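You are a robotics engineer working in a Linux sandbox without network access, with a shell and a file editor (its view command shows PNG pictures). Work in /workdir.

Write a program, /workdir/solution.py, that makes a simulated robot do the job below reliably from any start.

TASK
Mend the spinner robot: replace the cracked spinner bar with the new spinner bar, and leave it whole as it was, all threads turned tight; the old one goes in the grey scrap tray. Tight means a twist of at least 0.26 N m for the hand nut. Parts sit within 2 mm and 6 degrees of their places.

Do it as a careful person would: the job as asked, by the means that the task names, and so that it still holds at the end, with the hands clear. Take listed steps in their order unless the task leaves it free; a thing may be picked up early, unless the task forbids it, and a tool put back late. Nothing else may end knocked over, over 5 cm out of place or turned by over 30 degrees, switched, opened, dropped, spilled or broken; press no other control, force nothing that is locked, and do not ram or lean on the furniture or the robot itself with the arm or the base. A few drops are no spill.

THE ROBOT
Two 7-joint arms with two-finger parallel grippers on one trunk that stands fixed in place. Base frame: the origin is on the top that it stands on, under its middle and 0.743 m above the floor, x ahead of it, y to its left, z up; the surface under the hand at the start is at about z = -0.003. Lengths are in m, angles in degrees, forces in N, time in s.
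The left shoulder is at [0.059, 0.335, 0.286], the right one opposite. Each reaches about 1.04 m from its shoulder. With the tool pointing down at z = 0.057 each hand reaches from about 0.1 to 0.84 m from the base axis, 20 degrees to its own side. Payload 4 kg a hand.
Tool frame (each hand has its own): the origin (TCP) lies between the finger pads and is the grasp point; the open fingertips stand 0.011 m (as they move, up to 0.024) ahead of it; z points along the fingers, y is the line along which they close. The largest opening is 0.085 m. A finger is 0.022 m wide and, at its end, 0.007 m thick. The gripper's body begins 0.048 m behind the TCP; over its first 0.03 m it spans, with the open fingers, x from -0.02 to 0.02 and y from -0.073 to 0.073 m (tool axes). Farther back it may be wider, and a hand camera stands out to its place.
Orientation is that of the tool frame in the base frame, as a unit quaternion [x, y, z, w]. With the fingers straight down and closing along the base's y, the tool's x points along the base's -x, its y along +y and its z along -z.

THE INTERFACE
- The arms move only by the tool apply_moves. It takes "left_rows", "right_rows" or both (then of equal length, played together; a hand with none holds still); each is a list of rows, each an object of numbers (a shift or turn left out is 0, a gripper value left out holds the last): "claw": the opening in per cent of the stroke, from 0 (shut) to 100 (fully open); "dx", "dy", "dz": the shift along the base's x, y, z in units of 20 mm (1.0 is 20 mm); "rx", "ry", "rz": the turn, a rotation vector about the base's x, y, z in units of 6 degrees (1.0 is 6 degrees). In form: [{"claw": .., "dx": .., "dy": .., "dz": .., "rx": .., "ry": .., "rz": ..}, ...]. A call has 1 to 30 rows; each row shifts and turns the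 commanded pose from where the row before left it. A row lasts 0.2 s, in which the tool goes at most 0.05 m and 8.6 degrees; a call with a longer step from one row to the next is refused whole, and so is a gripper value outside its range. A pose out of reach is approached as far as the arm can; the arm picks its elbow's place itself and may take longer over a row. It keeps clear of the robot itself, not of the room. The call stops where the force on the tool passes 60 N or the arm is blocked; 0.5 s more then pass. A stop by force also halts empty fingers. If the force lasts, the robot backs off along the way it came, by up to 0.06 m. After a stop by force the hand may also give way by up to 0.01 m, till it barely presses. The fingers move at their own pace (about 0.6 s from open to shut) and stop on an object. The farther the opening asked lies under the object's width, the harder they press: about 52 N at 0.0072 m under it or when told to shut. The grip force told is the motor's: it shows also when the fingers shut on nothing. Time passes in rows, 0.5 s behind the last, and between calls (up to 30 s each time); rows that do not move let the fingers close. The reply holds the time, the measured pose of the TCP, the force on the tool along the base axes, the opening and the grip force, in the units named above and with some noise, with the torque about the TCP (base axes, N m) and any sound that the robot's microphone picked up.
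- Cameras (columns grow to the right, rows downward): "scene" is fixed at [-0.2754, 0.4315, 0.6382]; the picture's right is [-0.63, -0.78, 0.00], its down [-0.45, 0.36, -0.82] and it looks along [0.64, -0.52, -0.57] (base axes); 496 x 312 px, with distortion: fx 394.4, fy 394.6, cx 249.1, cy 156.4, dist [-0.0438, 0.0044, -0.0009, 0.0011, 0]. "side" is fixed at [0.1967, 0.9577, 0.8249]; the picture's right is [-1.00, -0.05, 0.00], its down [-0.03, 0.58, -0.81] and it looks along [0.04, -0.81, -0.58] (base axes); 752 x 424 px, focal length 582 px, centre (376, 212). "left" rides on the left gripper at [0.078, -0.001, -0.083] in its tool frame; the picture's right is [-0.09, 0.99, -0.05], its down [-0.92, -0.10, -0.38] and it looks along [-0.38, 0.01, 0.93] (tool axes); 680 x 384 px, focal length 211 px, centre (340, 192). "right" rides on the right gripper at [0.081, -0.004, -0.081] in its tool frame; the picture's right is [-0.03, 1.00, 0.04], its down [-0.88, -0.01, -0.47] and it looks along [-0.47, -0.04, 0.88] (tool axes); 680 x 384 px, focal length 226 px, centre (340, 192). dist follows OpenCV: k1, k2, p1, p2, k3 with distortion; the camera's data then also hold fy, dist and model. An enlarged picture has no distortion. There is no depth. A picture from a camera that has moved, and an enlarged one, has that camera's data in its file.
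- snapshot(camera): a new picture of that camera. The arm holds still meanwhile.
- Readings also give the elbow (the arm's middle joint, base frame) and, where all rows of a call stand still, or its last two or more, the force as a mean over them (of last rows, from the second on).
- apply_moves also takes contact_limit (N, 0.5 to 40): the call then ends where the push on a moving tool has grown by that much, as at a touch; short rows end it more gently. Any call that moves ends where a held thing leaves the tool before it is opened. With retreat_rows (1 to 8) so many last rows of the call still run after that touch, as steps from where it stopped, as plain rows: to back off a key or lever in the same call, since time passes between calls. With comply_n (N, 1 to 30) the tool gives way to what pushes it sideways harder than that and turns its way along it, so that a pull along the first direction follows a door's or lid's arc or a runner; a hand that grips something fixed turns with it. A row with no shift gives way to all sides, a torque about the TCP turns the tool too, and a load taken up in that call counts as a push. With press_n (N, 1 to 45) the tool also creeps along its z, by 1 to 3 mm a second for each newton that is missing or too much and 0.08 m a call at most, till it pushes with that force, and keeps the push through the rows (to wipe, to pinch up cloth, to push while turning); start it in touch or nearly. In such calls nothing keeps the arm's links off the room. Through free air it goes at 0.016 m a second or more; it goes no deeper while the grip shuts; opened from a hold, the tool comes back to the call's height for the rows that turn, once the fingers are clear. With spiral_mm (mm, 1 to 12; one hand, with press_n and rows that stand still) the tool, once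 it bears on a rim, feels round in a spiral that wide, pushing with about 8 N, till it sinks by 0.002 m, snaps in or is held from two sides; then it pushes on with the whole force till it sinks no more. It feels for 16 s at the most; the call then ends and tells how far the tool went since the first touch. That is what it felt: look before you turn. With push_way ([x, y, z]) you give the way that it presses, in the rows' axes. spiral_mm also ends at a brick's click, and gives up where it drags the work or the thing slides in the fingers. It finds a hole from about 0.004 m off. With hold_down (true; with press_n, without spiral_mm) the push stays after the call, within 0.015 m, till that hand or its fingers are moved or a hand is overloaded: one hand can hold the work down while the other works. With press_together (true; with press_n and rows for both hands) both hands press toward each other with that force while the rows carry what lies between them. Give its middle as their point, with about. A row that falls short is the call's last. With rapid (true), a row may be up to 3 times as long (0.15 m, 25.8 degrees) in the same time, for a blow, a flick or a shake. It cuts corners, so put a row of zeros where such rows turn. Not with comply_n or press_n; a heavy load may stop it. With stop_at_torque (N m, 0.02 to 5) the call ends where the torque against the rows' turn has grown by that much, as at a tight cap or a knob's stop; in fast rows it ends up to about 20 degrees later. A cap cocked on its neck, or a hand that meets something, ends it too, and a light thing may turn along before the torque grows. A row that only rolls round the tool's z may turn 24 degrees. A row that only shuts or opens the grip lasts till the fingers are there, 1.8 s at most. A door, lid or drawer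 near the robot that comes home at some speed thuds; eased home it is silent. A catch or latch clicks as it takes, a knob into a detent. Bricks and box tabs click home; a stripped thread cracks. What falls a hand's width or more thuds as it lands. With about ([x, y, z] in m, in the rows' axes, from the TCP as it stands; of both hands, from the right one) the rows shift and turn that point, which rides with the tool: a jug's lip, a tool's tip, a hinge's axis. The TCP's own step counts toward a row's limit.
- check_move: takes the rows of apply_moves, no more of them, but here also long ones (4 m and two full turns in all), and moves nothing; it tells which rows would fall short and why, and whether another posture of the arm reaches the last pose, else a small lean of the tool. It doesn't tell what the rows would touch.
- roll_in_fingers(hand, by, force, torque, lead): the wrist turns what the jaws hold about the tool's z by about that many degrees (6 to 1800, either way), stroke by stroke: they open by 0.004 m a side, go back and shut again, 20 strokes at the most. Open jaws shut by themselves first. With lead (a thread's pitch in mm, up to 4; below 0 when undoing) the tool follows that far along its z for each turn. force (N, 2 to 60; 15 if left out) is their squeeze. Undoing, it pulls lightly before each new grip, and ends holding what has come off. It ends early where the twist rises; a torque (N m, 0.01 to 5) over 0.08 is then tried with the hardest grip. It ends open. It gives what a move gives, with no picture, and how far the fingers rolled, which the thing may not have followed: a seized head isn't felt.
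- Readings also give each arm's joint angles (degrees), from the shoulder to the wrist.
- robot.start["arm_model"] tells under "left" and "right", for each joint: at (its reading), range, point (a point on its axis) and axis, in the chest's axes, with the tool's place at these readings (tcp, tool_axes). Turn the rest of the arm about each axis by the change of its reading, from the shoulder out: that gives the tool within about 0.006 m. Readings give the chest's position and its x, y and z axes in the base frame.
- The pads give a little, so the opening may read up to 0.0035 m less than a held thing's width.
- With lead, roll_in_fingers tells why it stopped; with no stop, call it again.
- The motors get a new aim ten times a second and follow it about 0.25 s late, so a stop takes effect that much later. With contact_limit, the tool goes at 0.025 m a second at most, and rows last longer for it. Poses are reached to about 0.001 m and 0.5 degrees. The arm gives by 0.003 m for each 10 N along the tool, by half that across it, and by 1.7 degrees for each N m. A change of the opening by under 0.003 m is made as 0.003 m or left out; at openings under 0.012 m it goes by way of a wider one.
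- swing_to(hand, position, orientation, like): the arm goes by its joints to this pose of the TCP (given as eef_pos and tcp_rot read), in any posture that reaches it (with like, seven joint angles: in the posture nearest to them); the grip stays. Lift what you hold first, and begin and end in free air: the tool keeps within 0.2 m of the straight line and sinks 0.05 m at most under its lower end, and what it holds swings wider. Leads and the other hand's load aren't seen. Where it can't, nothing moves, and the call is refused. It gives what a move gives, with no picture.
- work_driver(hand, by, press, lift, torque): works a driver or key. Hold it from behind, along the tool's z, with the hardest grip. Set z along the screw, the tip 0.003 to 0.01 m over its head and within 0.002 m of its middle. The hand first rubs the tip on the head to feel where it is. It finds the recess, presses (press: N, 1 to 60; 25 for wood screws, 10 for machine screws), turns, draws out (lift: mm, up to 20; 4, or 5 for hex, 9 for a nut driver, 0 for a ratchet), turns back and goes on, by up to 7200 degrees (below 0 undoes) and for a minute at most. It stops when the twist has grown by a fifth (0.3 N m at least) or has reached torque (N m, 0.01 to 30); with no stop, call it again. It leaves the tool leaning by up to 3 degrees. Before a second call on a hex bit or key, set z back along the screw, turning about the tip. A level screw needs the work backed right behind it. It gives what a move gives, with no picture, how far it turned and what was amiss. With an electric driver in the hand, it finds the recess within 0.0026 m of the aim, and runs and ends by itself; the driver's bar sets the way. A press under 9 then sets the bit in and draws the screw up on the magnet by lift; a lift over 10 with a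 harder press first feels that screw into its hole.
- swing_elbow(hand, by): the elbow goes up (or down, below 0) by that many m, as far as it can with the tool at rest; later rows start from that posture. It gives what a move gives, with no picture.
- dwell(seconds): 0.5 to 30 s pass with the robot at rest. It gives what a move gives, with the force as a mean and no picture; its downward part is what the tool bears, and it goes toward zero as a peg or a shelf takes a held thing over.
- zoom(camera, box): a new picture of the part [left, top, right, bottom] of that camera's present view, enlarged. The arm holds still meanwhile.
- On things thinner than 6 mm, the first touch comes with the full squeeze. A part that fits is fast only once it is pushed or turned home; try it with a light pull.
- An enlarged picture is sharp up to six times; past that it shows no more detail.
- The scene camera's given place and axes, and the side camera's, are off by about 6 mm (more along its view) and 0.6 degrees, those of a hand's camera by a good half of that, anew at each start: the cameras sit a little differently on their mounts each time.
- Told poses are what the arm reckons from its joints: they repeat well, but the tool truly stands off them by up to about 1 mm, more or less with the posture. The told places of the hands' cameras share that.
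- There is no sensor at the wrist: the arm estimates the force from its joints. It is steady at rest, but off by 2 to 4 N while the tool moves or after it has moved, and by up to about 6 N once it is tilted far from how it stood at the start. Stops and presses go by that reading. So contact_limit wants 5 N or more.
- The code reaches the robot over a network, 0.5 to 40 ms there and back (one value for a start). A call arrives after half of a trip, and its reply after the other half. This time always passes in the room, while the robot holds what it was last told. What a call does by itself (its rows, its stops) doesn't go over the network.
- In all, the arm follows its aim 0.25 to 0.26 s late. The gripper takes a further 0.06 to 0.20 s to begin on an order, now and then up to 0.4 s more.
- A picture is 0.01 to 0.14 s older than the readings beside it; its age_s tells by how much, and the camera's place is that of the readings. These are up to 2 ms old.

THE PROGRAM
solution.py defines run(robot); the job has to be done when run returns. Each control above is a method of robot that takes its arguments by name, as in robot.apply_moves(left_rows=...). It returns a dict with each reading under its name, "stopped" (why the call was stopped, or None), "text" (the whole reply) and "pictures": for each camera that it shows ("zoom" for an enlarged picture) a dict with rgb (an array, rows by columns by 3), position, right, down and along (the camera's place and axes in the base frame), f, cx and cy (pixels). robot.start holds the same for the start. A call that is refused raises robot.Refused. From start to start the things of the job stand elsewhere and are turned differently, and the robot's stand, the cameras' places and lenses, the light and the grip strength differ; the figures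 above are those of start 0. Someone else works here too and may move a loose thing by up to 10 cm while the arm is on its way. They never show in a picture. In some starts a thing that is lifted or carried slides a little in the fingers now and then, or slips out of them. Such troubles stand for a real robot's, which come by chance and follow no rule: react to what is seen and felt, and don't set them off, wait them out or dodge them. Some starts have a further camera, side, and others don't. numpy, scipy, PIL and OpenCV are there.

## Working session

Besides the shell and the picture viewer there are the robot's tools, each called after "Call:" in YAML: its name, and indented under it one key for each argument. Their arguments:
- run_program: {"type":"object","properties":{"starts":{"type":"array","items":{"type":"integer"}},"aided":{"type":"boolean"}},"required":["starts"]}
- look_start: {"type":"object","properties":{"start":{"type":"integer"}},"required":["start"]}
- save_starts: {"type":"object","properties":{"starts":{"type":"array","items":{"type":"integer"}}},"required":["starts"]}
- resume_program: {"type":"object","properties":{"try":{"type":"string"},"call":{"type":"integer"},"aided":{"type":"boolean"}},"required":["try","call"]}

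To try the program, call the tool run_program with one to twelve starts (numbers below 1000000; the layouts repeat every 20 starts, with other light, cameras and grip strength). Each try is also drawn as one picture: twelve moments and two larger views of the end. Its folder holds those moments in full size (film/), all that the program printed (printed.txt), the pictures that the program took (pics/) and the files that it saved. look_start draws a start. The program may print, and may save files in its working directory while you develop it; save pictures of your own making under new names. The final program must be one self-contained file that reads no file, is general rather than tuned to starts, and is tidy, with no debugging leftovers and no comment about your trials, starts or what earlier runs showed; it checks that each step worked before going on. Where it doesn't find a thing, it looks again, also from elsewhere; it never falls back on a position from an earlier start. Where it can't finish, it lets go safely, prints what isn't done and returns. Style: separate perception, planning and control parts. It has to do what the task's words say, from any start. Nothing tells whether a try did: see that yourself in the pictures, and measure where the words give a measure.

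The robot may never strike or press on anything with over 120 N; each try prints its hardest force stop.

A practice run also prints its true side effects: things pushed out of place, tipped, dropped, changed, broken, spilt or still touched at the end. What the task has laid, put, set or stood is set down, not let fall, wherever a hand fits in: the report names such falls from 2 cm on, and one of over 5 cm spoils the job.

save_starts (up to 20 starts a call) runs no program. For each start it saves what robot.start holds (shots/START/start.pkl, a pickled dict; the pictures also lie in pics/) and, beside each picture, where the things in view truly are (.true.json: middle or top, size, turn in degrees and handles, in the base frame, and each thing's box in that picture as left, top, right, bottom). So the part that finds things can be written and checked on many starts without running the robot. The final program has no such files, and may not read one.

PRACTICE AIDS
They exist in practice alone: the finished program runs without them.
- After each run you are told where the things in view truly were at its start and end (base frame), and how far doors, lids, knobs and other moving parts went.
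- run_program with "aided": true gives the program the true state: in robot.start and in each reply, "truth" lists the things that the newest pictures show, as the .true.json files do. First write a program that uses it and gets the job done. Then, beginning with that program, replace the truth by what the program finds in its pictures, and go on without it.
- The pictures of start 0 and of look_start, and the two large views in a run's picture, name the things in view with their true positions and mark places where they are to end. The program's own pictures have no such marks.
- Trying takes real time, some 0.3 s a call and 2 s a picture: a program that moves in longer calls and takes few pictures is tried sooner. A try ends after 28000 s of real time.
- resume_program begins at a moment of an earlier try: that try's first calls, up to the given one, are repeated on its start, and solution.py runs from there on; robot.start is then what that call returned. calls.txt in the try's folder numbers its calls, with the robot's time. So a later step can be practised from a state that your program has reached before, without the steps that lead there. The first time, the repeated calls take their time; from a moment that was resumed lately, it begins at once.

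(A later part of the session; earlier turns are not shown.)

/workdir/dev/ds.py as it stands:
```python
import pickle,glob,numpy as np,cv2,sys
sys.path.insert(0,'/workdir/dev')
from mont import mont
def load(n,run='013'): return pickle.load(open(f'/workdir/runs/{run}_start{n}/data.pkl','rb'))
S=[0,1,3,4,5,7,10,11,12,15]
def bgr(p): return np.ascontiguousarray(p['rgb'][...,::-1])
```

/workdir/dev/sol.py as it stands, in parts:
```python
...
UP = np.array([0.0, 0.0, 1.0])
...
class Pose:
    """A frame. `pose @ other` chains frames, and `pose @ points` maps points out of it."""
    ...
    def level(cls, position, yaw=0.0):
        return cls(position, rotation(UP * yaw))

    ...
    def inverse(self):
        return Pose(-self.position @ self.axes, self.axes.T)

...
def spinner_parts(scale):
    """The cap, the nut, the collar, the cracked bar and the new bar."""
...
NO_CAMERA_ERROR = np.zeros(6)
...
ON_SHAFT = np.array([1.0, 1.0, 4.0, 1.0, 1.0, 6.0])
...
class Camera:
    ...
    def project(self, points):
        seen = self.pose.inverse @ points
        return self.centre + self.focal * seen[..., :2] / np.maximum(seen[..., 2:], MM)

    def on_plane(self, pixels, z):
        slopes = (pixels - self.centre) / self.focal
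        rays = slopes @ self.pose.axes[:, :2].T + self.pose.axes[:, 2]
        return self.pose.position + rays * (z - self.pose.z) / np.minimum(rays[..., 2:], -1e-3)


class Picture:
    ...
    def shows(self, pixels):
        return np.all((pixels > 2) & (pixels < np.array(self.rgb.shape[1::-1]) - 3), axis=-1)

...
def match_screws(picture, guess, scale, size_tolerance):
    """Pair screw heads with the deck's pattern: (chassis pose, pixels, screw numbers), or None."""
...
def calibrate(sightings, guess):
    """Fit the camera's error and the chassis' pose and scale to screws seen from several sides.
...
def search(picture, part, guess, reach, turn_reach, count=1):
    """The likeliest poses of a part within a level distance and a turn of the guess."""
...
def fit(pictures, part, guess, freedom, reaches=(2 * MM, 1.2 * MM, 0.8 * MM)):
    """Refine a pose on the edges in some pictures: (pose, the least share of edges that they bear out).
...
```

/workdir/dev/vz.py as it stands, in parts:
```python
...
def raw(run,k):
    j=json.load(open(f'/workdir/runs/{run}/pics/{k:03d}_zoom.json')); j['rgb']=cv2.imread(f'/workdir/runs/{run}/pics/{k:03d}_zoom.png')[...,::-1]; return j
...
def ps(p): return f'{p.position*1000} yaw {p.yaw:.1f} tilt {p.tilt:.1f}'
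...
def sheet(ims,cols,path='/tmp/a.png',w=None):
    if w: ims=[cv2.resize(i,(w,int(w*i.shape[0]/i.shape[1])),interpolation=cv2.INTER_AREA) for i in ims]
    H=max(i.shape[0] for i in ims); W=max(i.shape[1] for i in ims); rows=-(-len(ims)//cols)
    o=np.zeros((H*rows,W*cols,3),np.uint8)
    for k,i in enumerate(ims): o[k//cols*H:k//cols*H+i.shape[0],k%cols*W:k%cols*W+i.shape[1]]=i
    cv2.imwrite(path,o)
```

Call:
run_program:
  starts: [1200,1221,1242,1263,1284,1305,1326,1347,1368,1389]

```text
start 1200: the program ran to its end; ended at 764 s after 570 calls; force stops 0; side effects: none; picture: runs/038_start1200/film.png
truly, at the start (base frame, m): spinner robot middle [0.357, 0.003, 0.055], turned -48.0 degrees; new spinner bar middle [0.223, 0.175, 0.011], turned -124.0 degrees; clamp collar middle [0.361, 0.006, 0.073], turned -48.0 degrees; hand nut middle [0.361, 0.006, 0.086], turned -48.0 degrees; shaft cap middle [0.361, 0.006, 0.104], turned -48.0 degrees; cracked spinner bar middle [0.361, 0.006, 0.063], turned -48.0 degrees; grey scrap tray top [0.362, -0.211, 0.009], turned 73.0 degrees; scrap tray middle [0.362, -0.211, 0.018], turned 73.0 degrees; spinner robot leaflet middle [0.614, -0.001, 0.129], turned -88.0 degrees; spinner work board middle [0.345, -0.017, 0.001], turned -95.0 degrees; grease tin middle [0.637, -0.481, 0.014], turned -69.0 degrees
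truly, at the end (base frame, m): spinner robot middle [0.359, 0.008, 0.055], turned -51.0 degrees; new spinner bar middle [0.363, 0.011, 0.063], turned -51.0 degrees; clamp collar middle [0.363, 0.01, 0.073], turned -53.0 degrees; hand nut middle [0.363, 0.011, 0.086], turned -98.0 degrees; shaft cap middle [0.363, 0.011, 0.104], turned 43.0 degrees; cracked spinner bar middle [0.366, -0.208, 0.017], turned -107.0 degrees; grey scrap tray top [0.364, -0.212, 0.009], turned 73.0 degrees; spinner work board middle [0.346, -0.018, 0.001], turned -95.0 degrees; spinner robot leaflet middle [0.614, -0.001, 0.129], turned -88.0 degrees; scrap tray middle [0.364, -0.212, 0.018], turned 73.0 degrees; grease tin middle [0.637, -0.481, 0.014], turned -69.0 degrees
The spinner robot is mended.

start 1221: the program ran to its end; ended at 654 s after 497 calls; force stops 0; side effects: none; picture: runs/038_start1221/film.png
truly, at the start (base frame, m): spinner robot middle [0.344, 0.025, 0.052], turned -84.0 degrees; new spinner bar middle [0.256, -0.096, 0.01], turned -78.0 degrees; clamp collar middle [0.349, 0.026, 0.071], turned -84.0 degrees; hand nut middle [0.349, 0.026, 0.085], turned -84.0 degrees; shaft cap middle [0.349, 0.026, 0.103], turned -84.0 degrees; cracked spinner bar middle [0.349, 0.026, 0.061], turned -84.0 degrees; grey scrap tray top [0.385, -0.177, 0.005], turned 79.0 degrees; spinner robot leaflet middle [0.592, 0.096, 0.126], turned -87.0 degrees; scrap tray middle [0.385, -0.177, 0.014], turned 79.0 degrees; spinner work board middle [0.331, 0.001, -0.003], turned -89.0 degrees
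truly, at the end (base frame, m): spinner robot middle [0.344, 0.023, 0.052], turned -86.0 degrees; new spinner bar middle [0.349, 0.023, 0.061], turned -85.0 degrees; clamp collar middle [0.349, 0.023, 0.071], turned -86.0 degrees; hand nut middle [0.349, 0.023, 0.085], turned 127.0 degrees; shaft cap middle [0.349, 0.023, 0.103], turned -57.0 degrees; cracked spinner bar middle [0.386, -0.176, 0.013], turned -101.0 degrees; grey scrap tray top [0.386, -0.178, 0.005], turned 79.0 degrees; spinner work board middle [0.331, 0.0, -0.003], turned -89.0 degrees; spinner robot leaflet middle [0.592, 0.096, 0.126], turned -87.0 degrees; scrap tray middle [0.386, -0.178, 0.014], turned 79.0 degrees
The spinner robot is mended.

start 1242: the program ran to its end; ended at 784 s after 584 calls; force stops 0; side effects: none; picture: runs/038_start1242/film.png
truly, at the start (base frame, m): spinner robot middle [0.35, 0.022, 0.052], turned -94.0 degrees; new spinner bar middle [0.248, 0.187, 0.011], turned -89.0 degrees; clamp collar middle [0.355, 0.021, 0.07], turned -94.0 degrees; hand nut middle [0.355, 0.021, 0.082], turned -94.0 degrees; shaft cap middle [0.355, 0.021, 0.1], turned -94.0 degrees; cracked spinner bar middle [0.355, 0.021, 0.06], turned -94.0 degrees; grey scrap tray top [0.323, -0.166, 0.008], turned 84.0 degrees; spinner robot leaflet middle [0.572, -0.026, 0.127], turned -91.0 degrees; scrap tray middle [0.323, -0.166, 0.017], turned 84.0 degrees; spinner work board middle [0.3, 0.028, -0.001], turned -98.0 degrees
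truly, at the end (base frame, m): spinner robot middle [0.351, 0.022, 0.052], turned -96.0 degrees; new spinner bar middle [0.356, 0.022, 0.06], turned -96.0 degrees; clamp collar middle [0.355, 0.022, 0.07], turned -97.0 degrees; hand nut middle [0.356, 0.021, 0.082], turned -12.0 degrees; shaft cap middle [0.356, 0.021, 0.1], turned 23.0 degrees; cracked spinner bar middle [0.323, -0.162, 0.015], turned -97.0 degrees; grey scrap tray top [0.323, -0.167, 0.008], turned 84.0 degrees; spinner work board middle [0.301, 0.027, -0.001], turned -98.0 degrees; spinner robot leaflet middle [0.572, -0.026, 0.127], turned -91.0 degrees; scrap tray middle [0.323, -0.167, 0.017], turned 84.0 degrees; grease tin middle [0.606, -0.45, 0.011], turned -50.0 degrees; battery charger middle [0.54, -0.63, 0.013], turned -112.0 degrees
The spinner robot is mended.

start 1263: the program ran to its end; ended at 741 s after 559 calls; force stops 0; side effects: none; picture: runs/038_start1263/film.png
truly, at the start (base frame, m): spinner robot middle [0.308, -0.055, 0.058], turned -69.0 degrees; new spinner bar middle [0.291, 0.209, 0.016], turned -3.0 degrees; clamp collar middle [0.313, -0.053, 0.077], turned -69.0 degrees; hand nut middle [0.313, -0.053, 0.09], turned -69.0 degrees; shaft cap middle [0.313, -0.053, 0.109], turned -69.0 degrees; cracked spinner bar middle [0.313, -0.053, 0.067], turned -69.0 degrees; grey scrap tray top [0.368, -0.281, 0.012], turned -96.0 degrees; scrap tray middle [0.368, -0.281, 0.022], turned -96.0 degrees; spinner robot leaflet middle [0.585, -0.099, 0.132], turned -93.0 degrees; grease tin middle [0.57, -0.551, 0.018], turned -131.0 degrees; spinner work board middle [0.311, -0.062, 0.004], turned -92.0 degrees
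truly, at the end (base frame, m): spinner robot middle [0.308, -0.057, 0.058], turned -74.0 degrees; new spinner bar middle [0.312, -0.056, 0.067], turned -74.0 degrees; clamp collar middle [0.313, -0.056, 0.077], turned -81.0 degrees; hand nut middle [0.313, -0.056, 0.09], turned 51.0 degrees; shaft cap middle [0.313, -0.056, 0.109], turned 11.0 degrees; cracked spinner bar middle [0.369, -0.281, 0.02], turned -96.0 degrees; grey scrap tray top [0.368, -0.282, 0.012], turned -96.0 degrees; spinner work board middle [0.311, -0.064, 0.004], turned -92.0 degrees; spinner robot leaflet middle [0.585, -0.099, 0.132], turned -93.0 degrees; scrap tray middle [0.368, -0.282, 0.022], turned -96.0 degrees; battery charger middle [0.496, -0.735, 0.017], turned -96.0 degrees; grease tin middle [0.57, -0.551, 0.018], turned -131.0 degrees
The spinner robot is mended.

start 1284: the program ran to its end; ended at 678 s after 506 calls; force stops 0; side effects: none; picture: runs/038_start1284/film.png
truly, at the start (base frame, m): spinner robot middle [0.348, -0.047, 0.051], turned -117.0 degrees; new spinner bar middle [0.337, 0.209, 0.008], turned 145.0 degrees; clamp collar middle [0.353, -0.049, 0.07], turned -117.0 degrees; hand nut middle [0.353, -0.049, 0.083], turned -117.0 degrees; shaft cap middle [0.353, -0.049, 0.102], turned -117.0 degrees; cracked spinner bar middle [0.353, -0.049, 0.06], turned -117.0 degrees; grey scrap tray top [0.387, -0.245, 0.004], turned 97.0 degrees; scrap tray middle [0.387, -0.245, 0.013], turned 97.0 degrees; spinner robot leaflet middle [0.627, -0.116, 0.124], turned -89.0 degrees; spinner work board middle [0.337, -0.043, -0.005], turned -94.0 degrees; insulating tape roll middle [0.65, 0.369, 0.001], turned -100.0 degrees
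truly, at the end (base frame, m): spinner robot middle [0.35, -0.049, 0.051], turned -118.0 degrees; new spinner bar middle [0.354, -0.052, 0.06], turned 62.0 degrees; clamp collar middle [0.355, -0.052, 0.069], turned -148.0 degrees; hand nut middle [0.355, -0.051, 0.083], turned 102.0 degrees; shaft cap middle [0.355, -0.051, 0.102], turned -27.0 degrees; cracked spinner bar middle [0.388, -0.243, 0.012], turned -82.0 degrees; grey scrap tray top [0.388, -0.247, 0.004], turned 97.0 degrees; spinner work board middle [0.339, -0.044, -0.005], turned -94.0 degrees; scrap tray middle [0.388, -0.247, 0.013], turned 97.0 degrees; spinner robot leaflet middle [0.627, -0.116, 0.124], turned -89.0 degrees; battery charger middle [0.631, -0.733, 0.027], turned -53.0 degrees; grease tin middle [0.684, -0.557, 0.009], turned -122.0 degrees
The spinner robot is mended.

start 1305: the program ran to its end; ended at 766 s after 589 calls; force stops 0; side effects: none; picture: runs/038_start1305/film.png
truly, at the start (base frame, m): spinner robot middle [0.264, 0.0, 0.054], turned -78.0 degrees; new spinner bar middle [0.183, 0.199, 0.012], turned 58.0 degrees; clamp collar middle [0.269, 0.001, 0.072], turned -78.0 degrees; hand nut middle [0.269, 0.001, 0.085], turned -78.0 degrees; shaft cap middle [0.269, 0.001, 0.103], turned -78.0 degrees; cracked spinner bar middle [0.269, 0.001, 0.062], turned -78.0 degrees; grey scrap tray top [0.353, -0.214, 0.008], turned 101.0 degrees; spinner robot leaflet middle [0.578, 0.006, 0.128], turned -91.0 degrees; scrap tray middle [0.353, -0.214, 0.017], turned 101.0 degrees; spinner work board middle [0.303, -0.009, 0.0], turned -88.0 degrees
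truly, at the end (base frame, m): spinner robot middle [0.264, 0.0, 0.054], turned -79.0 degrees; new spinner bar middle [0.269, 0.001, 0.062], turned 101.0 degrees; clamp collar middle [0.269, 0.0, 0.072], turned -86.0 degrees; hand nut middle [0.269, 0.001, 0.085], turned -65.0 degrees; shaft cap middle [0.269, 0.001, 0.103], turned 5.0 degrees; cracked spinner bar middle [0.357, -0.214, 0.016], turned -79.0 degrees; grey scrap tray top [0.354, -0.216, 0.008], turned 101.0 degrees; spinner work board middle [0.303, -0.01, 0.0], turned -88.0 degrees; scrap tray middle [0.354, -0.216, 0.017], turned 101.0 degrees; spinner robot leaflet middle [0.578, 0.006, 0.128], turned -91.0 degrees; grease tin middle [0.648, -0.453, 0.014], turned -30.0 degrees
Trying to fit the new bar: the right arm was stopped: stopped in row 3 (right hand): the held thing left the tool; the commanded pose is now the measured one.
Trying to push the cap home: the left arm was stopped: stopped in row 4 (left hand): the held thing left the tool; the commanded pose is now the measured one.
The spinner robot is mended.

start 1326: the program ran to its end; ended at 795 s after 584 calls; force stops 0; side effects: none; picture: runs/038_start1326/film.png
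truly, at the start (base frame, m): spinner robot middle [0.29, -0.096, 0.057], turned -78.0 degrees; new spinner bar middle [0.21, 0.114, 0.015], turned -163.0 degrees; clamp collar middle [0.295, -0.095, 0.076], turned -78.0 degrees; hand nut middle [0.295, -0.095, 0.089], turned -78.0 degrees; shaft cap middle [0.295, -0.095, 0.108], turned -78.0 degrees; cracked spinner bar middle [0.295, -0.095, 0.066], turned -78.0 degrees; grey scrap tray top [0.382, -0.279, 0.011], turned -83.0 degrees; spinner robot leaflet middle [0.598, -0.149, 0.131], turned -86.0 degrees; grease tin middle [0.647, -0.503, 0.016], turned 72.0 degrees; battery charger middle [0.621, -0.675, 0.016], turned -46.0 degrees; scrap tray middle [0.382, -0.279, 0.02], turned -83.0 degrees; spinner work board middle [0.305, -0.08, 0.002], turned -88.0 degrees
truly, at the end (base frame, m): spinner robot middle [0.287, -0.093, 0.057], turned -80.0 degrees; new spinner bar middle [0.292, -0.093, 0.066], turned 100.0 degrees; clamp collar middle [0.291, -0.092, 0.076], turned -86.0 degrees; hand nut middle [0.292, -0.093, 0.089], turned 64.0 degrees; shaft cap middle [0.292, -0.093, 0.108], turned -19.0 degrees; cracked spinner bar middle [0.384, -0.276, 0.019], turned -83.0 degrees; grey scrap tray top [0.383, -0.28, 0.011], turned -83.0 degrees; spinner work board middle [0.306, -0.082, 0.002], turned -88.0 degrees; scrap tray middle [0.383, -0.28, 0.02], turned -83.0 degrees; spinner robot leaflet middle [0.598, -0.149, 0.131], turned -86.0 degrees; masking tape roll middle [0.523, 0.587, 0.01], turned -34.0 degrees; insulating tape roll middle [0.636, 0.465, 0.007], turned -52.0 degrees
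Trying to see that the hand nut is down: the nut is not in its seat.
The spinner robot is mended.

start 1347: the program ran to its end; ended at 680 s after 444 calls; force stops 0; side effects: none; picture: runs/038_start1347/film.png
truly, at the start (base frame, m): spinner robot middle [0.355, 0.142, 0.057], turned -92.0 degrees; new spinner bar middle [0.364, 0.377, 0.015], turned 178.0 degrees; clamp collar middle [0.36, 0.141, 0.075], turned -92.0 degrees; hand nut middle [0.36, 0.141, 0.088], turned -92.0 degrees; shaft cap middle [0.36, 0.141, 0.106], turned -92.0 degrees; cracked spinner bar middle [0.36, 0.141, 0.065], turned -92.0 degrees; grey scrap tray top [0.352, -0.11, 0.012], turned 83.0 degrees; spinner robot leaflet middle [0.6, 0.025, 0.131], turned -89.0 degrees; scrap tray middle [0.352, -0.11, 0.021], turned 83.0 degrees; spinner work board middle [0.32, 0.114, 0.003], turned -97.0 degrees; insulating tape roll middle [0.673, 0.486, 0.008], turned -43.0 degrees
truly, at the end (base frame, m): spinner robot middle [0.355, 0.142, 0.057], turned -91.0 degrees; new spinner bar middle [0.364, 0.377, 0.015], turned 178.0 degrees; clamp collar middle [0.36, 0.142, 0.075], turned -91.0 degrees; hand nut middle [0.36, 0.142, 0.088], turned -91.0 degrees; shaft cap middle [0.347, 0.27, 0.016], turned -59.0 degrees; cracked spinner bar middle [0.36, 0.142, 0.065], turned -91.0 degrees; grey scrap tray top [0.352, -0.109, 0.012], turned 83.0 degrees; spinner work board middle [0.32, 0.114, 0.003], turned -97.0 degrees; spinner robot leaflet middle [0.6, 0.025, 0.131], turned -89.0 degrees; scrap tray middle [0.352, -0.109, 0.021], turned 83.0 degrees; grease tin middle [0.619, -0.442, 0.016], turned -77.0 degrees
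Trying to pull off the cap: the left arm was stopped: stopped in row 9 (left hand): the held thing left the tool; the commanded pose is now the measured one.
Trying to pull off the cap: the cap is not to be found.
Trying to pull off the cap: the cap is not to be found.
Trying to pull off the cap: the cap is not to be found.
Trying to pull off the cap: the cap is not to be found.
Trying to pull off the cap: the cap is not to be found.
Not done: pull off the cap; undo the hand nut; lift off the collar; put the cracked bar in the scrap tray; fit the new bar; put the collar back; put the hand nut back; turn the hand nut tight; see that the hand nut is down; push the cap home.

start 1368: the program ran to its end; ended at 774 s after 583 calls; force stops 0; side effects: none; picture: runs/038_start1368/film.png
truly, at the start (base frame, m): spinner robot middle [0.368, 0.029, 0.055], turned -89.0 degrees; new spinner bar middle [0.355, 0.206, 0.013], turned -126.0 degrees; clamp collar middle [0.373, 0.029, 0.073], turned -89.0 degrees; hand nut middle [0.373, 0.029, 0.086], turned -89.0 degrees; shaft cap middle [0.373, 0.029, 0.105], turned -89.0 degrees; cracked spinner bar middle [0.373, 0.029, 0.064], turned -89.0 degrees; grey scrap tray top [0.383, -0.176, 0.009], turned 79.0 degrees; scrap tray middle [0.383, -0.176, 0.018], turned 79.0 degrees; spinner robot leaflet middle [0.61, -0.085, 0.129], turned -92.0 degrees; spinner work board middle [0.346, 0.015, 0.001], turned -88.0 degrees; insulating tape roll middle [0.65, 0.43, 0.028], turned -118.0 degrees
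truly, at the end (base frame, m): spinner robot middle [0.359, 0.029, 0.055], turned -90.0 degrees; new spinner bar middle [0.364, 0.029, 0.064], turned -88.0 degrees; clamp collar middle [0.364, 0.029, 0.073], turned -147.0 degrees; hand nut middle [0.364, 0.029, 0.086], turned -9.0 degrees; shaft cap middle [0.364, 0.029, 0.105], turned -21.0 degrees; cracked spinner bar middle [0.387, -0.174, 0.017], turned -101.0 degrees; grey scrap tray top [0.384, -0.177, 0.009], turned 79.0 degrees; spinner work board middle [0.347, 0.014, 0.001], turned -88.0 degrees; spinner robot leaflet middle [0.61, -0.085, 0.129], turned -92.0 degrees; scrap tray middle [0.384, -0.177, 0.018], turned 79.0 degrees
Trying to put the cracked bar in the scrap tray: the left arm was stopped: stopped in row 3 (left hand): the held thing left the tool; the commanded pose is now the measured one.
The spinner robot is mended.

start 1389: the program ran to its end; ended at 779 s after 585 calls; force stops 0; side effects: none; picture: runs/038_start1389/film.png
truly, at the start (base frame, m): spinner robot middle [0.373, -0.004, 0.051], turned -86.0 degrees; new spinner bar middle [0.233, 0.202, 0.008], turned 14.0 degrees; clamp collar middle [0.378, -0.004, 0.07], turned -86.0 degrees; hand nut middle [0.378, -0.004, 0.083], turned -86.0 degrees; shaft cap middle [0.378, -0.004, 0.102], turned -86.0 degrees; cracked spinner bar middle [0.378, -0.004, 0.06], turned -86.0 degrees; grey scrap tray top [0.396, -0.237, 0.004], turned -98.0 degrees; scrap tray middle [0.396, -0.237, 0.014], turned -98.0 degrees; spinner robot leaflet middle [0.622, 0.014, 0.124], turned -89.0 degrees; spinner work board middle [0.352, -0.03, -0.004], turned -92.0 degrees; grease tin middle [0.629, -0.523, 0.01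], turned -62.0 degrees
truly, at the end (base frame, m): spinner robot middle [0.376, -0.006, 0.051], turned -89.0 degrees; new spinner bar middle [0.381, -0.005, 0.06], turned -89.0 degrees; clamp collar middle [0.382, -0.005, 0.07], turned -140.0 degrees; hand nut middle [0.381, -0.005, 0.083], turned -157.0 degrees; shaft cap middle [0.381, -0.005, 0.102], turned -5.0 degrees; cracked spinner bar middle [0.396, -0.232, 0.012], turned -98.0 degrees; grey scrap tray top [0.396, -0.237, 0.004], turned -98.0 degrees; spinner work board middle [0.353, -0.03, -0.004], turned -92.0 degrees; spinner robot leaflet middle [0.622, 0.014, 0.124], turned -89.0 degrees; scrap tray middle [0.396, -0.237, 0.014], turned -98.0 degrees; grease tin middle [0.629, -0.523, 0.01], turned -62.0 degrees
Trying to put the collar back: the collar is no longer where it was.
The spinner robot is mended.
```

```bash
cd /workdir; python3 - <<'E'
import sys,glob,os; sys.path.insert(0,'/workdir/dev')
from vz import *
fs=sorted(glob.glob('runs/038_start1347/pics/*.png')); fs=[f for f in fs if int(os.path.basename(f)[:3])>58]
cap=np.array([0.347,0.27,0.016]); out=[]
for f in fs[:60]:
    j=json.load(open(f[:-3]+'json')); j['rgb']=cv2.imread(f)[...,::-1]; p=Picture(j,NO_CAMERA_ERROR)
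    if p.shows(p.camera.project(cap)) and ('zoom' in f) and (not out or j['f']>600): out.append(f)
print(out[:6])
g=sorted(glob.glob('runs/038_start1326/pics/*_zoom.png')); G=[(os.path.basename(f)[:3],json.load(open(f[:-3]+'json'))['f']) for f in g[-17:]]; print(G)
g=[f for f in g[-17:] if json.load(open(f[:-3]+'json'))['f']>900]
sheet([cv2.imread(f) for f in out[:2]+g[:4]],2,w=600)
E
```

```text
['runs/038_start1347/pics/066_zoom.png', 'runs/038_start1347/pics/090_zoom.png', 'runs/038_start1347/pics/101_zoom.png', 'runs/038_start1347/pics/111_zoom.png', 'runs/038_start1347/pics/120_zoom.png', 'runs/038_start1347/pics/130_zoom.png']
[('565', 476.3), ('567', 1169.6), ('570', 960.0), ('575', 477.3), ('577', 1167.7), ('580', 964.1), ('584', 1169.4), ('588', 1169.4), ('592', 416.7), ('594', 1168.8), ('597', 1169.4), ('606', 439.6), ('607', 1133.8), ('615', 447.2), ('628', 478.9), ('630', 1169.4), ('633', 1169.4)]
```

View /tmp/a.png

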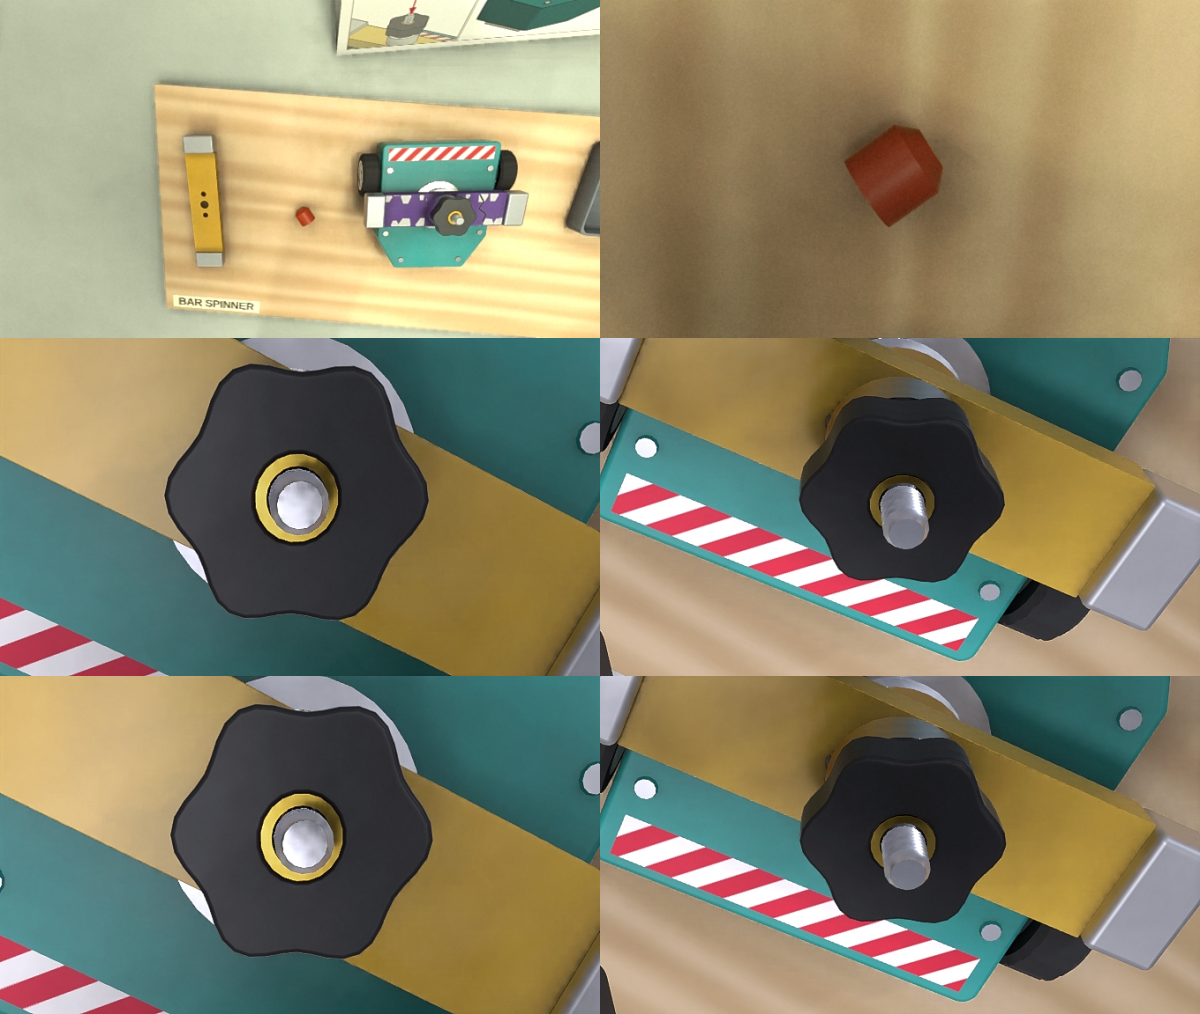

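```bash
cd /workdir && for d in runs/027_*; do echo $d; cat $d/printed.txt | cut -c1-160; done; cat dev/x4.py | head -20; cat > /tmp/t.py <<'E'
import sys,glob; sys.path.insert(0,'/workdir/dev')
from vz import *
r='038_start1326'
g=Pose.level((0.295,-0.095,0.048),-78); S=[]
for f in sorted(glob.glob(f'/workdir/runs/{r}/pics/*_zoom.png'))[:7]:
    p=Picture(raw(r,int(f[-12:-9])),NO_CAMERA_ERROR); m=match_screws(p,g,1.0,0.16); S.append((p.told_camera,*m[1:]))
err,ch,sc,mis=calibrate(S,g); print(err,ps(ch),sc,mis)
nut=spinner_parts(sc)[1]
for a,b,c in ((565,567,570),(575,577,580)):
    P=[Picture(raw(r,k),err) for k in (a,b,c)]; ch=match_screws(P[0],ch,sc,0.02)[0]; seat=ch@Pose(UP*nut.seat)
    g=search(P[1],nut,seat,0.006,30)[0]; g1,s1=fit(P[1:2],nut,g,ON_SHAFT); g2,s2=fit(P[1:],nut,g1,ON_SHAFT)
    print(ps(ch)); print(ps(seat.inverse@g),'|',ps(seat.inverse@g1),s1,'|',ps(seat.inverse@g2),s2)
E
python3 /tmp/t.py; grep -h "\] seated" runs/03[7]*/log.txt runs/024*/log.txt | grep nut | sed -E 's/.*seated nut//' | tr '\n' ';'
```

```text
runs/027_start0
lean 18
The spinner robot is mended.
runs/027_start2
lean -18
The spinner robot is mended.
runs/027_start3
lean 30
Trying to fit the new bar: the new bar does not go over the shaft.
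Trying to put the collar back: the fingers did not close on the collar.
Trying to put the collar back: the fingers did not close on the collar.
The spinner robot is mended.
runs/027_start5
lean -30
The spinner robot is mended.
_LEANS={0.185:18,0.222:-18,0.071:30,0.214:-30}
_run2=run
def run(robot):
    lean=_LEANS[min(_LEANS,key=lambda k:abs(k-robot.start['left_eef_pos'][1]))]; print('lean',lean)
    globals()['GRASP_LEANS']=(lean,)
    def skip(s): "skipped"
    Repair.fit_nut=Repair.tighten_nut=Repair.check_nut=Repair.fit_cap=skip
    _run2(robot)
[-1.92  3.22  2.97  0.17 -0.02 -0.02] [294.6  -94.11  48.7 ] yaw -78.2 tilt 0.0 1.027870901842965 0.33968014395028234
[291.57 -91.52  48.7 ] yaw -79.5 tilt 0.0
[0.75 0.22 0.  ] yaw 24.0 tilt 0.0 | [ 0.91 -0.09  1.61] yaw 24.0 tilt 0.1 0.9791666666666666 | [ 0.82 -0.3   1.09] yaw 24.0 tilt 0.9 0.8638297872340426
[291.94 -91.83  48.7 ] yaw -79.5 tilt 0.0
[ 0.34 -0.06  0.  ] yaw 24.0 tilt 0.0 | [ 0.34 -0.07  0.73] yaw 24.1 tilt 0.1 0.9739583333333334 | [ 0.23 -0.31  0.77] yaw 24.2 tilt 1.0 0.8765957446808511
 [ 0.1  0.1 -0.1] y-28.1 l[0.8 0.1]; [0.3 0.3 1. ] y-16.8 l[ 0.6 -0.3]; [ 0.3 -0.6  0.7] y17.6 l[-0.4 -0.3]; [-0.5 -0.4  0.7] y5.3 l[-0.8  0.3]; [ 0.5 -0.1  0.8] y21.6 l[-0.3 -0.6]; [0.1 0.1 0.7] y-9.4 l[ 0.2 -0.8]; [-0.1 -0.3 -0.1] y-8.9 l[-0.1 -0.6]; [ 0.5 -0.   1.7] y-17.0 l[-0.1 -0.7]; [-0.1 -0.   0.7] y-19.2 l[-0.4 -0.4]; [0.  0.2 0.9] y22.6 l[-0.2 -0.6]; [ 0.5 -0.5  1. ] y-17.9 l[-0.5 -0.2]; [0.  0.6 1. ] y-19.2 l[ 0.8 -0.2]; [-0.4 -0.  -0.5] y4.1 l[-0.1 -0.8]; [0.  0.  0.2] y29.2 l[-0.4  0.2]; [0.3 0.1 0.5] y11.6 l[ 0.2 -1.2]; [ 0.6 -0.2  0.9] y15.0 l[-0.3 -0.2]; [-0.3  0.2 -0. ] y1.2 l[ 0.6 -0.3]; [ 0.3 -0.4  0.3] y18.9 l[ 0.1 -0.7]; [ 0.3  0.  -1. ] y-14.9 l[-0.1 -0.8]; [ 0.1  0.2 -0.7] y20.7 l[-0.2 -0.1]; [-0.2  0.3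 -0.7] y-10.0 l[ 0.1 -0.4];
```

```bash
cd /workdir && cat > /tmp/t.py <<'E'
import sys,glob; sys.path.insert(0,'/workdir/dev')
from vz import *
r='038_start1326'
K=[int(f[-12:-9]) for f in sorted(glob.glob(f'/workdir/runs/{r}/pics/*_zoom.png'))]
print([(k,raw(r,k)['f']) for k in K if 255<k<345])
E
python3 /tmp/t.py; grep -H "\] cal" runs/0[23]*/log.txt | grep -E "runs/0(2[2-9]|3)" | sed -E 's/runs.//; s/.log.txt:\[[0-9]+ t[0-9]+\] cal//; s/ +/ /g; s/ l\[.*\]//' | awk '{if($1==p){print l; print $0} p=$1; l=$0}' | grep -v False | awk '{print $1,$(NF-2),$NF}' | paste - - | sort -u -k1.5,1 | head -30
```

```text
[(257, 344.2), (259, 438.8), (260, 871.1), (263, 988.0), (273, 446.2), (279, 320.6), (282, 438.6), (283, 244.2), (287, 242.2), (302, 443.9), (304, 519.0), (306, 443.7), (308, 409.3), (310, 445.5), (312, 526.3), (314, 442.6), (319, 441.6), (322, 381.6), (331, 439.7), (332, 245.4), (341, 477.3), (343, 411.0)]
025_start0 46.4] 0.9979	025_start0 45.2] 0.9979
022_start10 39.5] 0.9566	022_start10 39.4] 0.9566
037_start1036 ] 1.0299	037_start1036 ] 1.0299
037_start1078 48.7] 1.0208	037_start1078 48.8] 1.0208
037_start1099 44.3] 0.9972	037_start1099 43.5] 0.9972
022_start11 44.1] 0.994	022_start11 43.6] 0.994
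024_start120 45.6] 1.0002	024_start120 44.3] 1.0002
022_start13 ] 1.029	022_start13 40.6] 1.029
022_start16 43.8] 1.0323	022_start16 43.6] 1.0323
024_start162 42.7] 0.979	024_start162 42.2] 0.979
023_start18 48.2] 1.0155	023_start18 48.3] 1.0155
023_start19 44.2] 0.9971	023_start19 ] 0.9971
026_start2 ] 0.9779	026_start2 42.5] 0.9779
023_start22 ] 0.9825	023_start22 41.5] 0.9825
024_start225 44.1] 1.0064	024_start225 44.6] 1.0064
024_start246 47.8] 1.0263	024_start246 47.2] 1.0263
023_start25 44.2] 1.0042	023_start25 43.9] 1.0042
023_start29 41.2] 1.0341	023_start29 41.5] 1.0341
027_start3 48.3] 1.021	027_start3 48.6] 1.021
024_start309 40.3] 1.0341	024_start309 41.2] 1.0341
024_start330 39.6] 0.957	024_start330 40.2] 0.957
024_start351 43.6] 0.9912	024_start351 43.7] 0.9912
025_start5 44.2] 1.0029	025_start5 44.1] 1.0029
029_start585 ] 1.0023	029_start585 43.7] 1.0023
023_start6 47.6] 1.0244	023_start6 47.1] 1.0244
025_start7 46.5] 0.9987	025_start7 47.4] 0.9987
025_start8 44.9] 1.007	025_start8 ] 1.007
037_start931 43.4] 0.9936	037_start931 42.9] 0.9936
037_start973 42.1] 1.0276	037_start973 40.4] 1.0276
```

```bash
cd /workdir && cat > /tmp/t.py <<'E'
import sys,glob; sys.path.insert(0,'/workdir/dev')
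from vz import *
r='038_start1326'
g=Pose.level((0.295,-0.095,0.048),-78); S=[]
for k in range(302,315,2):
    p=Picture(raw(r,k),NO_CAMERA_ERROR); m=match_screws(p,g,1.0,0.16); S.append((p.told_camera,*m[1:]))
err,ch,sc,mis=calibrate(S,g); print(err,ps(ch),sc,mis); sc=1.0279
nut=spinner_parts(sc)[1]
for a,b,c in ((565,567,570),(575,577,580)):
    P=[Picture(raw(r,k),err) for k in (a,b,c)]; m=match_screws(P[0],ch,sc,0.02)
    if not m: print('no match'); continue
    ch=m[0]; seat=ch@Pose(UP*nut.seat)
    g=search(P[1],nut,seat,0.006,30)[0]; g1,s1=fit(P[1:2],nut,g,ON_SHAFT); g2,s2=fit(P[1:],nut,g1,ON_SHAFT)
    print(ps(ch),m[2]); print(ps(seat.inverse@g),'|',ps(seat.inverse@g1),s1,'|',ps(seat.inverse@g2),s2)
print([ (k,raw(r,k)['f']) for k in (567,584,588,594,597,630,633)])
for n in ('left','right'): print(json.load(open(f'/workdir/runs/{r}/pics/000_{n}.json'))['f']*6)
E
python3 /tmp/t.py
```

```text
[ 2.72 -2.47  1.35  0.03  0.07  0.22] [296.53 -95.59  46.84] yaw -78.2 tilt 0.0 1.0296148546731168 0.28567914055207666
[284.56 -93.06  46.84] yaw -79.7 tilt 0.0 [4 2 5 0 3 1]
[-1.72  0.31  0.  ] yaw 24.0 tilt 0.0 | [-1.63  0.02  2.52] yaw 24.0 tilt 0.1 0.9791666666666666 | [-1.56 -0.11  2.07] yaw 24.1 tilt 0.8 0.8340425531914893
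[284.89 -90.51  46.84] yaw -79.7 tilt 0.0 [4 2 5 3 0 1]
[ 0.34 -0.06  0.  ] yaw 24.0 tilt 0.0 | [ 0.59 -0.41  1.61] yaw 24.1 tilt 0.1 0.9791666666666666 | [ 0.63 -0.55  1.78] yaw 24.1 tilt 0.7 0.8765957446808511
[(567, 1169.6), (584, 1169.4), (588, 1169.4), (594, 1168.8), (597, 1169.4), (630, 1169.4), (633, 1169.4)]
1195.1999999999998
1169.4
```

```bash
cd /workdir && cat > /tmp/t.py <<'E'
import sys,glob; sys.path.insert(0,'/workdir/dev')
from vz import *
r='038_start1326'
K=[int(f[-12:-9]) for f in sorted(glob.glob(f'/workdir/runs/{r}/pics/*_zoom.png'))]; print(K[:9])
g=Pose.level((0.295,-0.095,0.048),-78); S=[]
for k in [k for k in K if k<26]:
    p=Picture(raw(r,k),NO_CAMERA_ERROR); m=match_screws(p,g,1.0,0.16); S.append((p.told_camera,*m[1:]))
err,ch,sc,mis=calibrate(S,g); print(err,ps(ch),sc,mis)
nut=spinner_parts(sc)[1]
print([(k,raw(r,k)['f'],raw(r,k)['age_s']) for k in K if 545<k<600])
for a,b,c in ((565,567,570),(575,577,580)):
    P=[Picture(raw(r,k),err) for k in (a,b,c)]; ch=match_screws(P[0],ch,sc,0.02)[0]; seat=ch@Pose(UP*nut.seat)
    g=search(P[1],nut,seat,0.006,30)[0]; g1,s1=fit(P[1:2],nut,g,ON_SHAFT); g2,s2=fit(P[1:],nut,g1,ON_SHAFT)
    print(ps(ch)); print(ps(seat.inverse@g),'|',ps(seat.inverse@g1),s1,'|',ps(seat.inverse@g2),s2)
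E
python3 /tmp/t.py
```

```text
[9, 12, 14, 16, 19, 21, 23, 32, 40]
[-1.92  3.22  2.97  0.17 -0.02 -0.02] [294.6  -94.11  48.7 ] yaw -78.2 tilt 0.0 1.027870901842965 0.33968014395028234
[(547, 338.0, 0.131), (549, 338.0, 0.138), (551, 338.0, 0.122), (553, 337.4, 0.13), (555, 337.5, 0.137), (557, 337.5, 0.121), (559, 337.1, 0.128), (561, 337.1, 0.112), (565, 476.3, 0.142), (567, 1169.6, 0.137), (570, 960.0, 0.118), (575, 477.3, 0.125), (577, 1167.7, 0.109), (580, 964.1, 0.134), (584, 1169.4, 0.12), (588, 1169.4, 0.125), (592, 416.7, 0.124), (594, 1168.8, 0.12), (597, 1169.4, 0.116)]
[291.57 -91.52  48.7 ] yaw -79.5 tilt 0.0
[0.75 0.22 0.  ] yaw 24.0 tilt 0.0 | [ 0.91 -0.09  1.61] yaw 24.0 tilt 0.1 0.9791666666666666 | [ 0.82 -0.3   1.09] yaw 24.0 tilt 0.9 0.8638297872340426
[291.94 -91.83  48.7 ] yaw -79.5 tilt 0.0
[ 0.34 -0.06  0.  ] yaw 24.0 tilt 0.0 | [ 0.34 -0.07  0.73] yaw 24.1 tilt 0.1 0.9739583333333334 | [ 0.23 -0.31  0.77] yaw 24.2 tilt 1.0 0.8765957446808511
```

```bash
cd /workdir && cat > /tmp/t.py <<'E'
import sys,glob; sys.path.insert(0,'/workdir/dev')
from vz import *
r='038_start1326'
K=[int(f[-12:-9]) for f in sorted(glob.glob(f'/workdir/runs/{r}/pics/*_zoom.png'))]
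print([(k,raw(r,k)['f']) for k in K if raw(r,k)['f']>1100])
for k in (9,12,14,302,304,306,565,567,570): print(k,raw(r,k)['position'],raw(r,k)['right'])
E
python3 /tmp/t.py; cat runs/038_start1326/pics/000_left.json; echo; cat runs/038_start1326/pics/000_right.json; echo; ls runs/038_start1326/pics | grep -E "(left|right).png"; for f in runs/038_start1326/pics/0[0-2][1-9]_left.json; do cat $f; echo; done
```

```text
[(58, 1131.5), (350, 1194.5), (353, 1194.5), (374, 1195.2), (377, 1194.5), (567, 1169.6), (577, 1167.7), (584, 1169.4), (588, 1169.4), (594, 1168.8), (597, 1169.4), (607, 1133.8), (630, 1169.4), (633, 1169.4)]
9 [0.3482, -0.1171, 0.234] [-0.4575, -0.889, -0.0176]
12 [0.2611, -0.1801, 0.2855] [-0.7933, -0.6086, -0.015]
14 [0.3626, -0.1065, 0.234] [-0.9459, -0.106, 0.3065]
302 [0.3596, -0.087, 0.2423] [0.1756, -0.9844, -0.0103]
304 [0.376, -0.14, 0.2908] [0.5691, -0.8221, -0.0115]
306 [0.3665, -0.1036, 0.2437] [0.8614, -0.3839, -0.3327]
565 [0.2621, -0.162, 0.2554] [-0.857, 0.515, -0.0108]
567 [0.2818, -0.1051, 0.2558] [-0.5816, 0.8134, -0.0149]
570 [0.2367, -0.145, 0.2361] [-0.5828, 0.8125, -0.0142]
{"position": [0.46, 0.0789, 0.3857], "right": [0.0862, 0.9962, -0.0112], "down": [0.9063, -0.0738, 0.416], "along": [0.4137, -0.046, -0.9092], "f": 199.2, "cx": 340.0, "cy": 192.0, "age_s": 0.12}
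{"position": [0.4313, -0.4765, 0.4008], "right": [-0.0748, 0.9972, -0.0077], "down": [0.909, 0.0713, 0.4106], "along": [0.41, 0.0237, -0.9118], "f": 194.9, "cx": 340.0, "cy": 192.0, "age_s": 0.11}
000_left.png
000_right.png
006_left.png
028_left.png
286_left.png
298_left.png
{"position": [0.4459, -0.1909, 0.4049], "right": [-0.0805, -0.9966, -0.0187], "down": [-0.9097, 0.0658, 0.41], "along": [-0.4074, 0.0501, -0.9118], "f": 199.2, "cx": 340.0, "cy": 192.0, "age_s": 0.134}
{"position": [0.3702, -0.0887, 0.4035], "right": [-0.0895, -0.996, -0.0068], "down": [-0.9062, 0.0786, 0.4155], "along": [-0.4133, 0.0433, -0.9095], "f": 199.2, "cx": 340.0, "cy": 192.0, "age_s": 0.128}
```

```bash
cd /workdir && cat > /tmp/t.py <<'E'
import sys,glob; sys.path.insert(0,'/workdir/dev')
from vz import *
from multiprocessing import Pool
def one(r):
    K=[int(f[-12:-9]) for f in sorted(glob.glob(f'/workdir/runs/{r}/pics/*_zoom.png'))]; K=[k for k in K if k<27]
    P=[Picture(raw(r,k),NO_CAMERA_ERROR) for k in K]
    g=Pose(P[0].camera.on_plane(np.array([340.,192]),0.043)); g=max((match_screws(p,g,1.0,0.16) for p in P),key=lambda m:len(m[2]) if m else 0)[0]
    S=[(p.told_camera,*m[1:]) for p in P if (m:=match_screws(p,g,1.0,0.16)) and len(m[2])>=3]
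    err,ch,sc,mis=calibrate(S,g); return round(np.mean([raw(r,k)['age_s'] for k in K]),2),round(mis,2)
R=[r.split('/')[-1] for r in sorted(glob.glob('/workdir/runs/03[678]_*'))]
with Pool(4) as p: print([(float(a),b) for a,b in sorted(p.map(one,R))])
E
python3 /tmp/t.py
```

```text
[(0.03, 0.1), (0.03, 0.14), (0.03, 0.14), (0.03, 0.14), (0.03, 0.14), (0.03, 0.14), (0.03, 0.15), (0.03, 0.16), (0.03, 0.16), (0.03, 0.16), (0.03, 0.18), (0.03, 0.19), (0.03, 0.2), (0.03, 0.2), (0.03, 0.21), (0.03, 0.27), (0.04, 0.14), (0.04, 0.16), (0.04, 0.16), (0.04, 0.16), (0.04, 0.17), (0.04, 0.18), (0.05, 0.17), (0.07, 0.29), (0.09, 0.17), (0.11, 0.16), (0.11, 0.17), (0.11, 0.25), (0.12, 0.23), (0.13, 0.16), (0.13, 0.34)]
```

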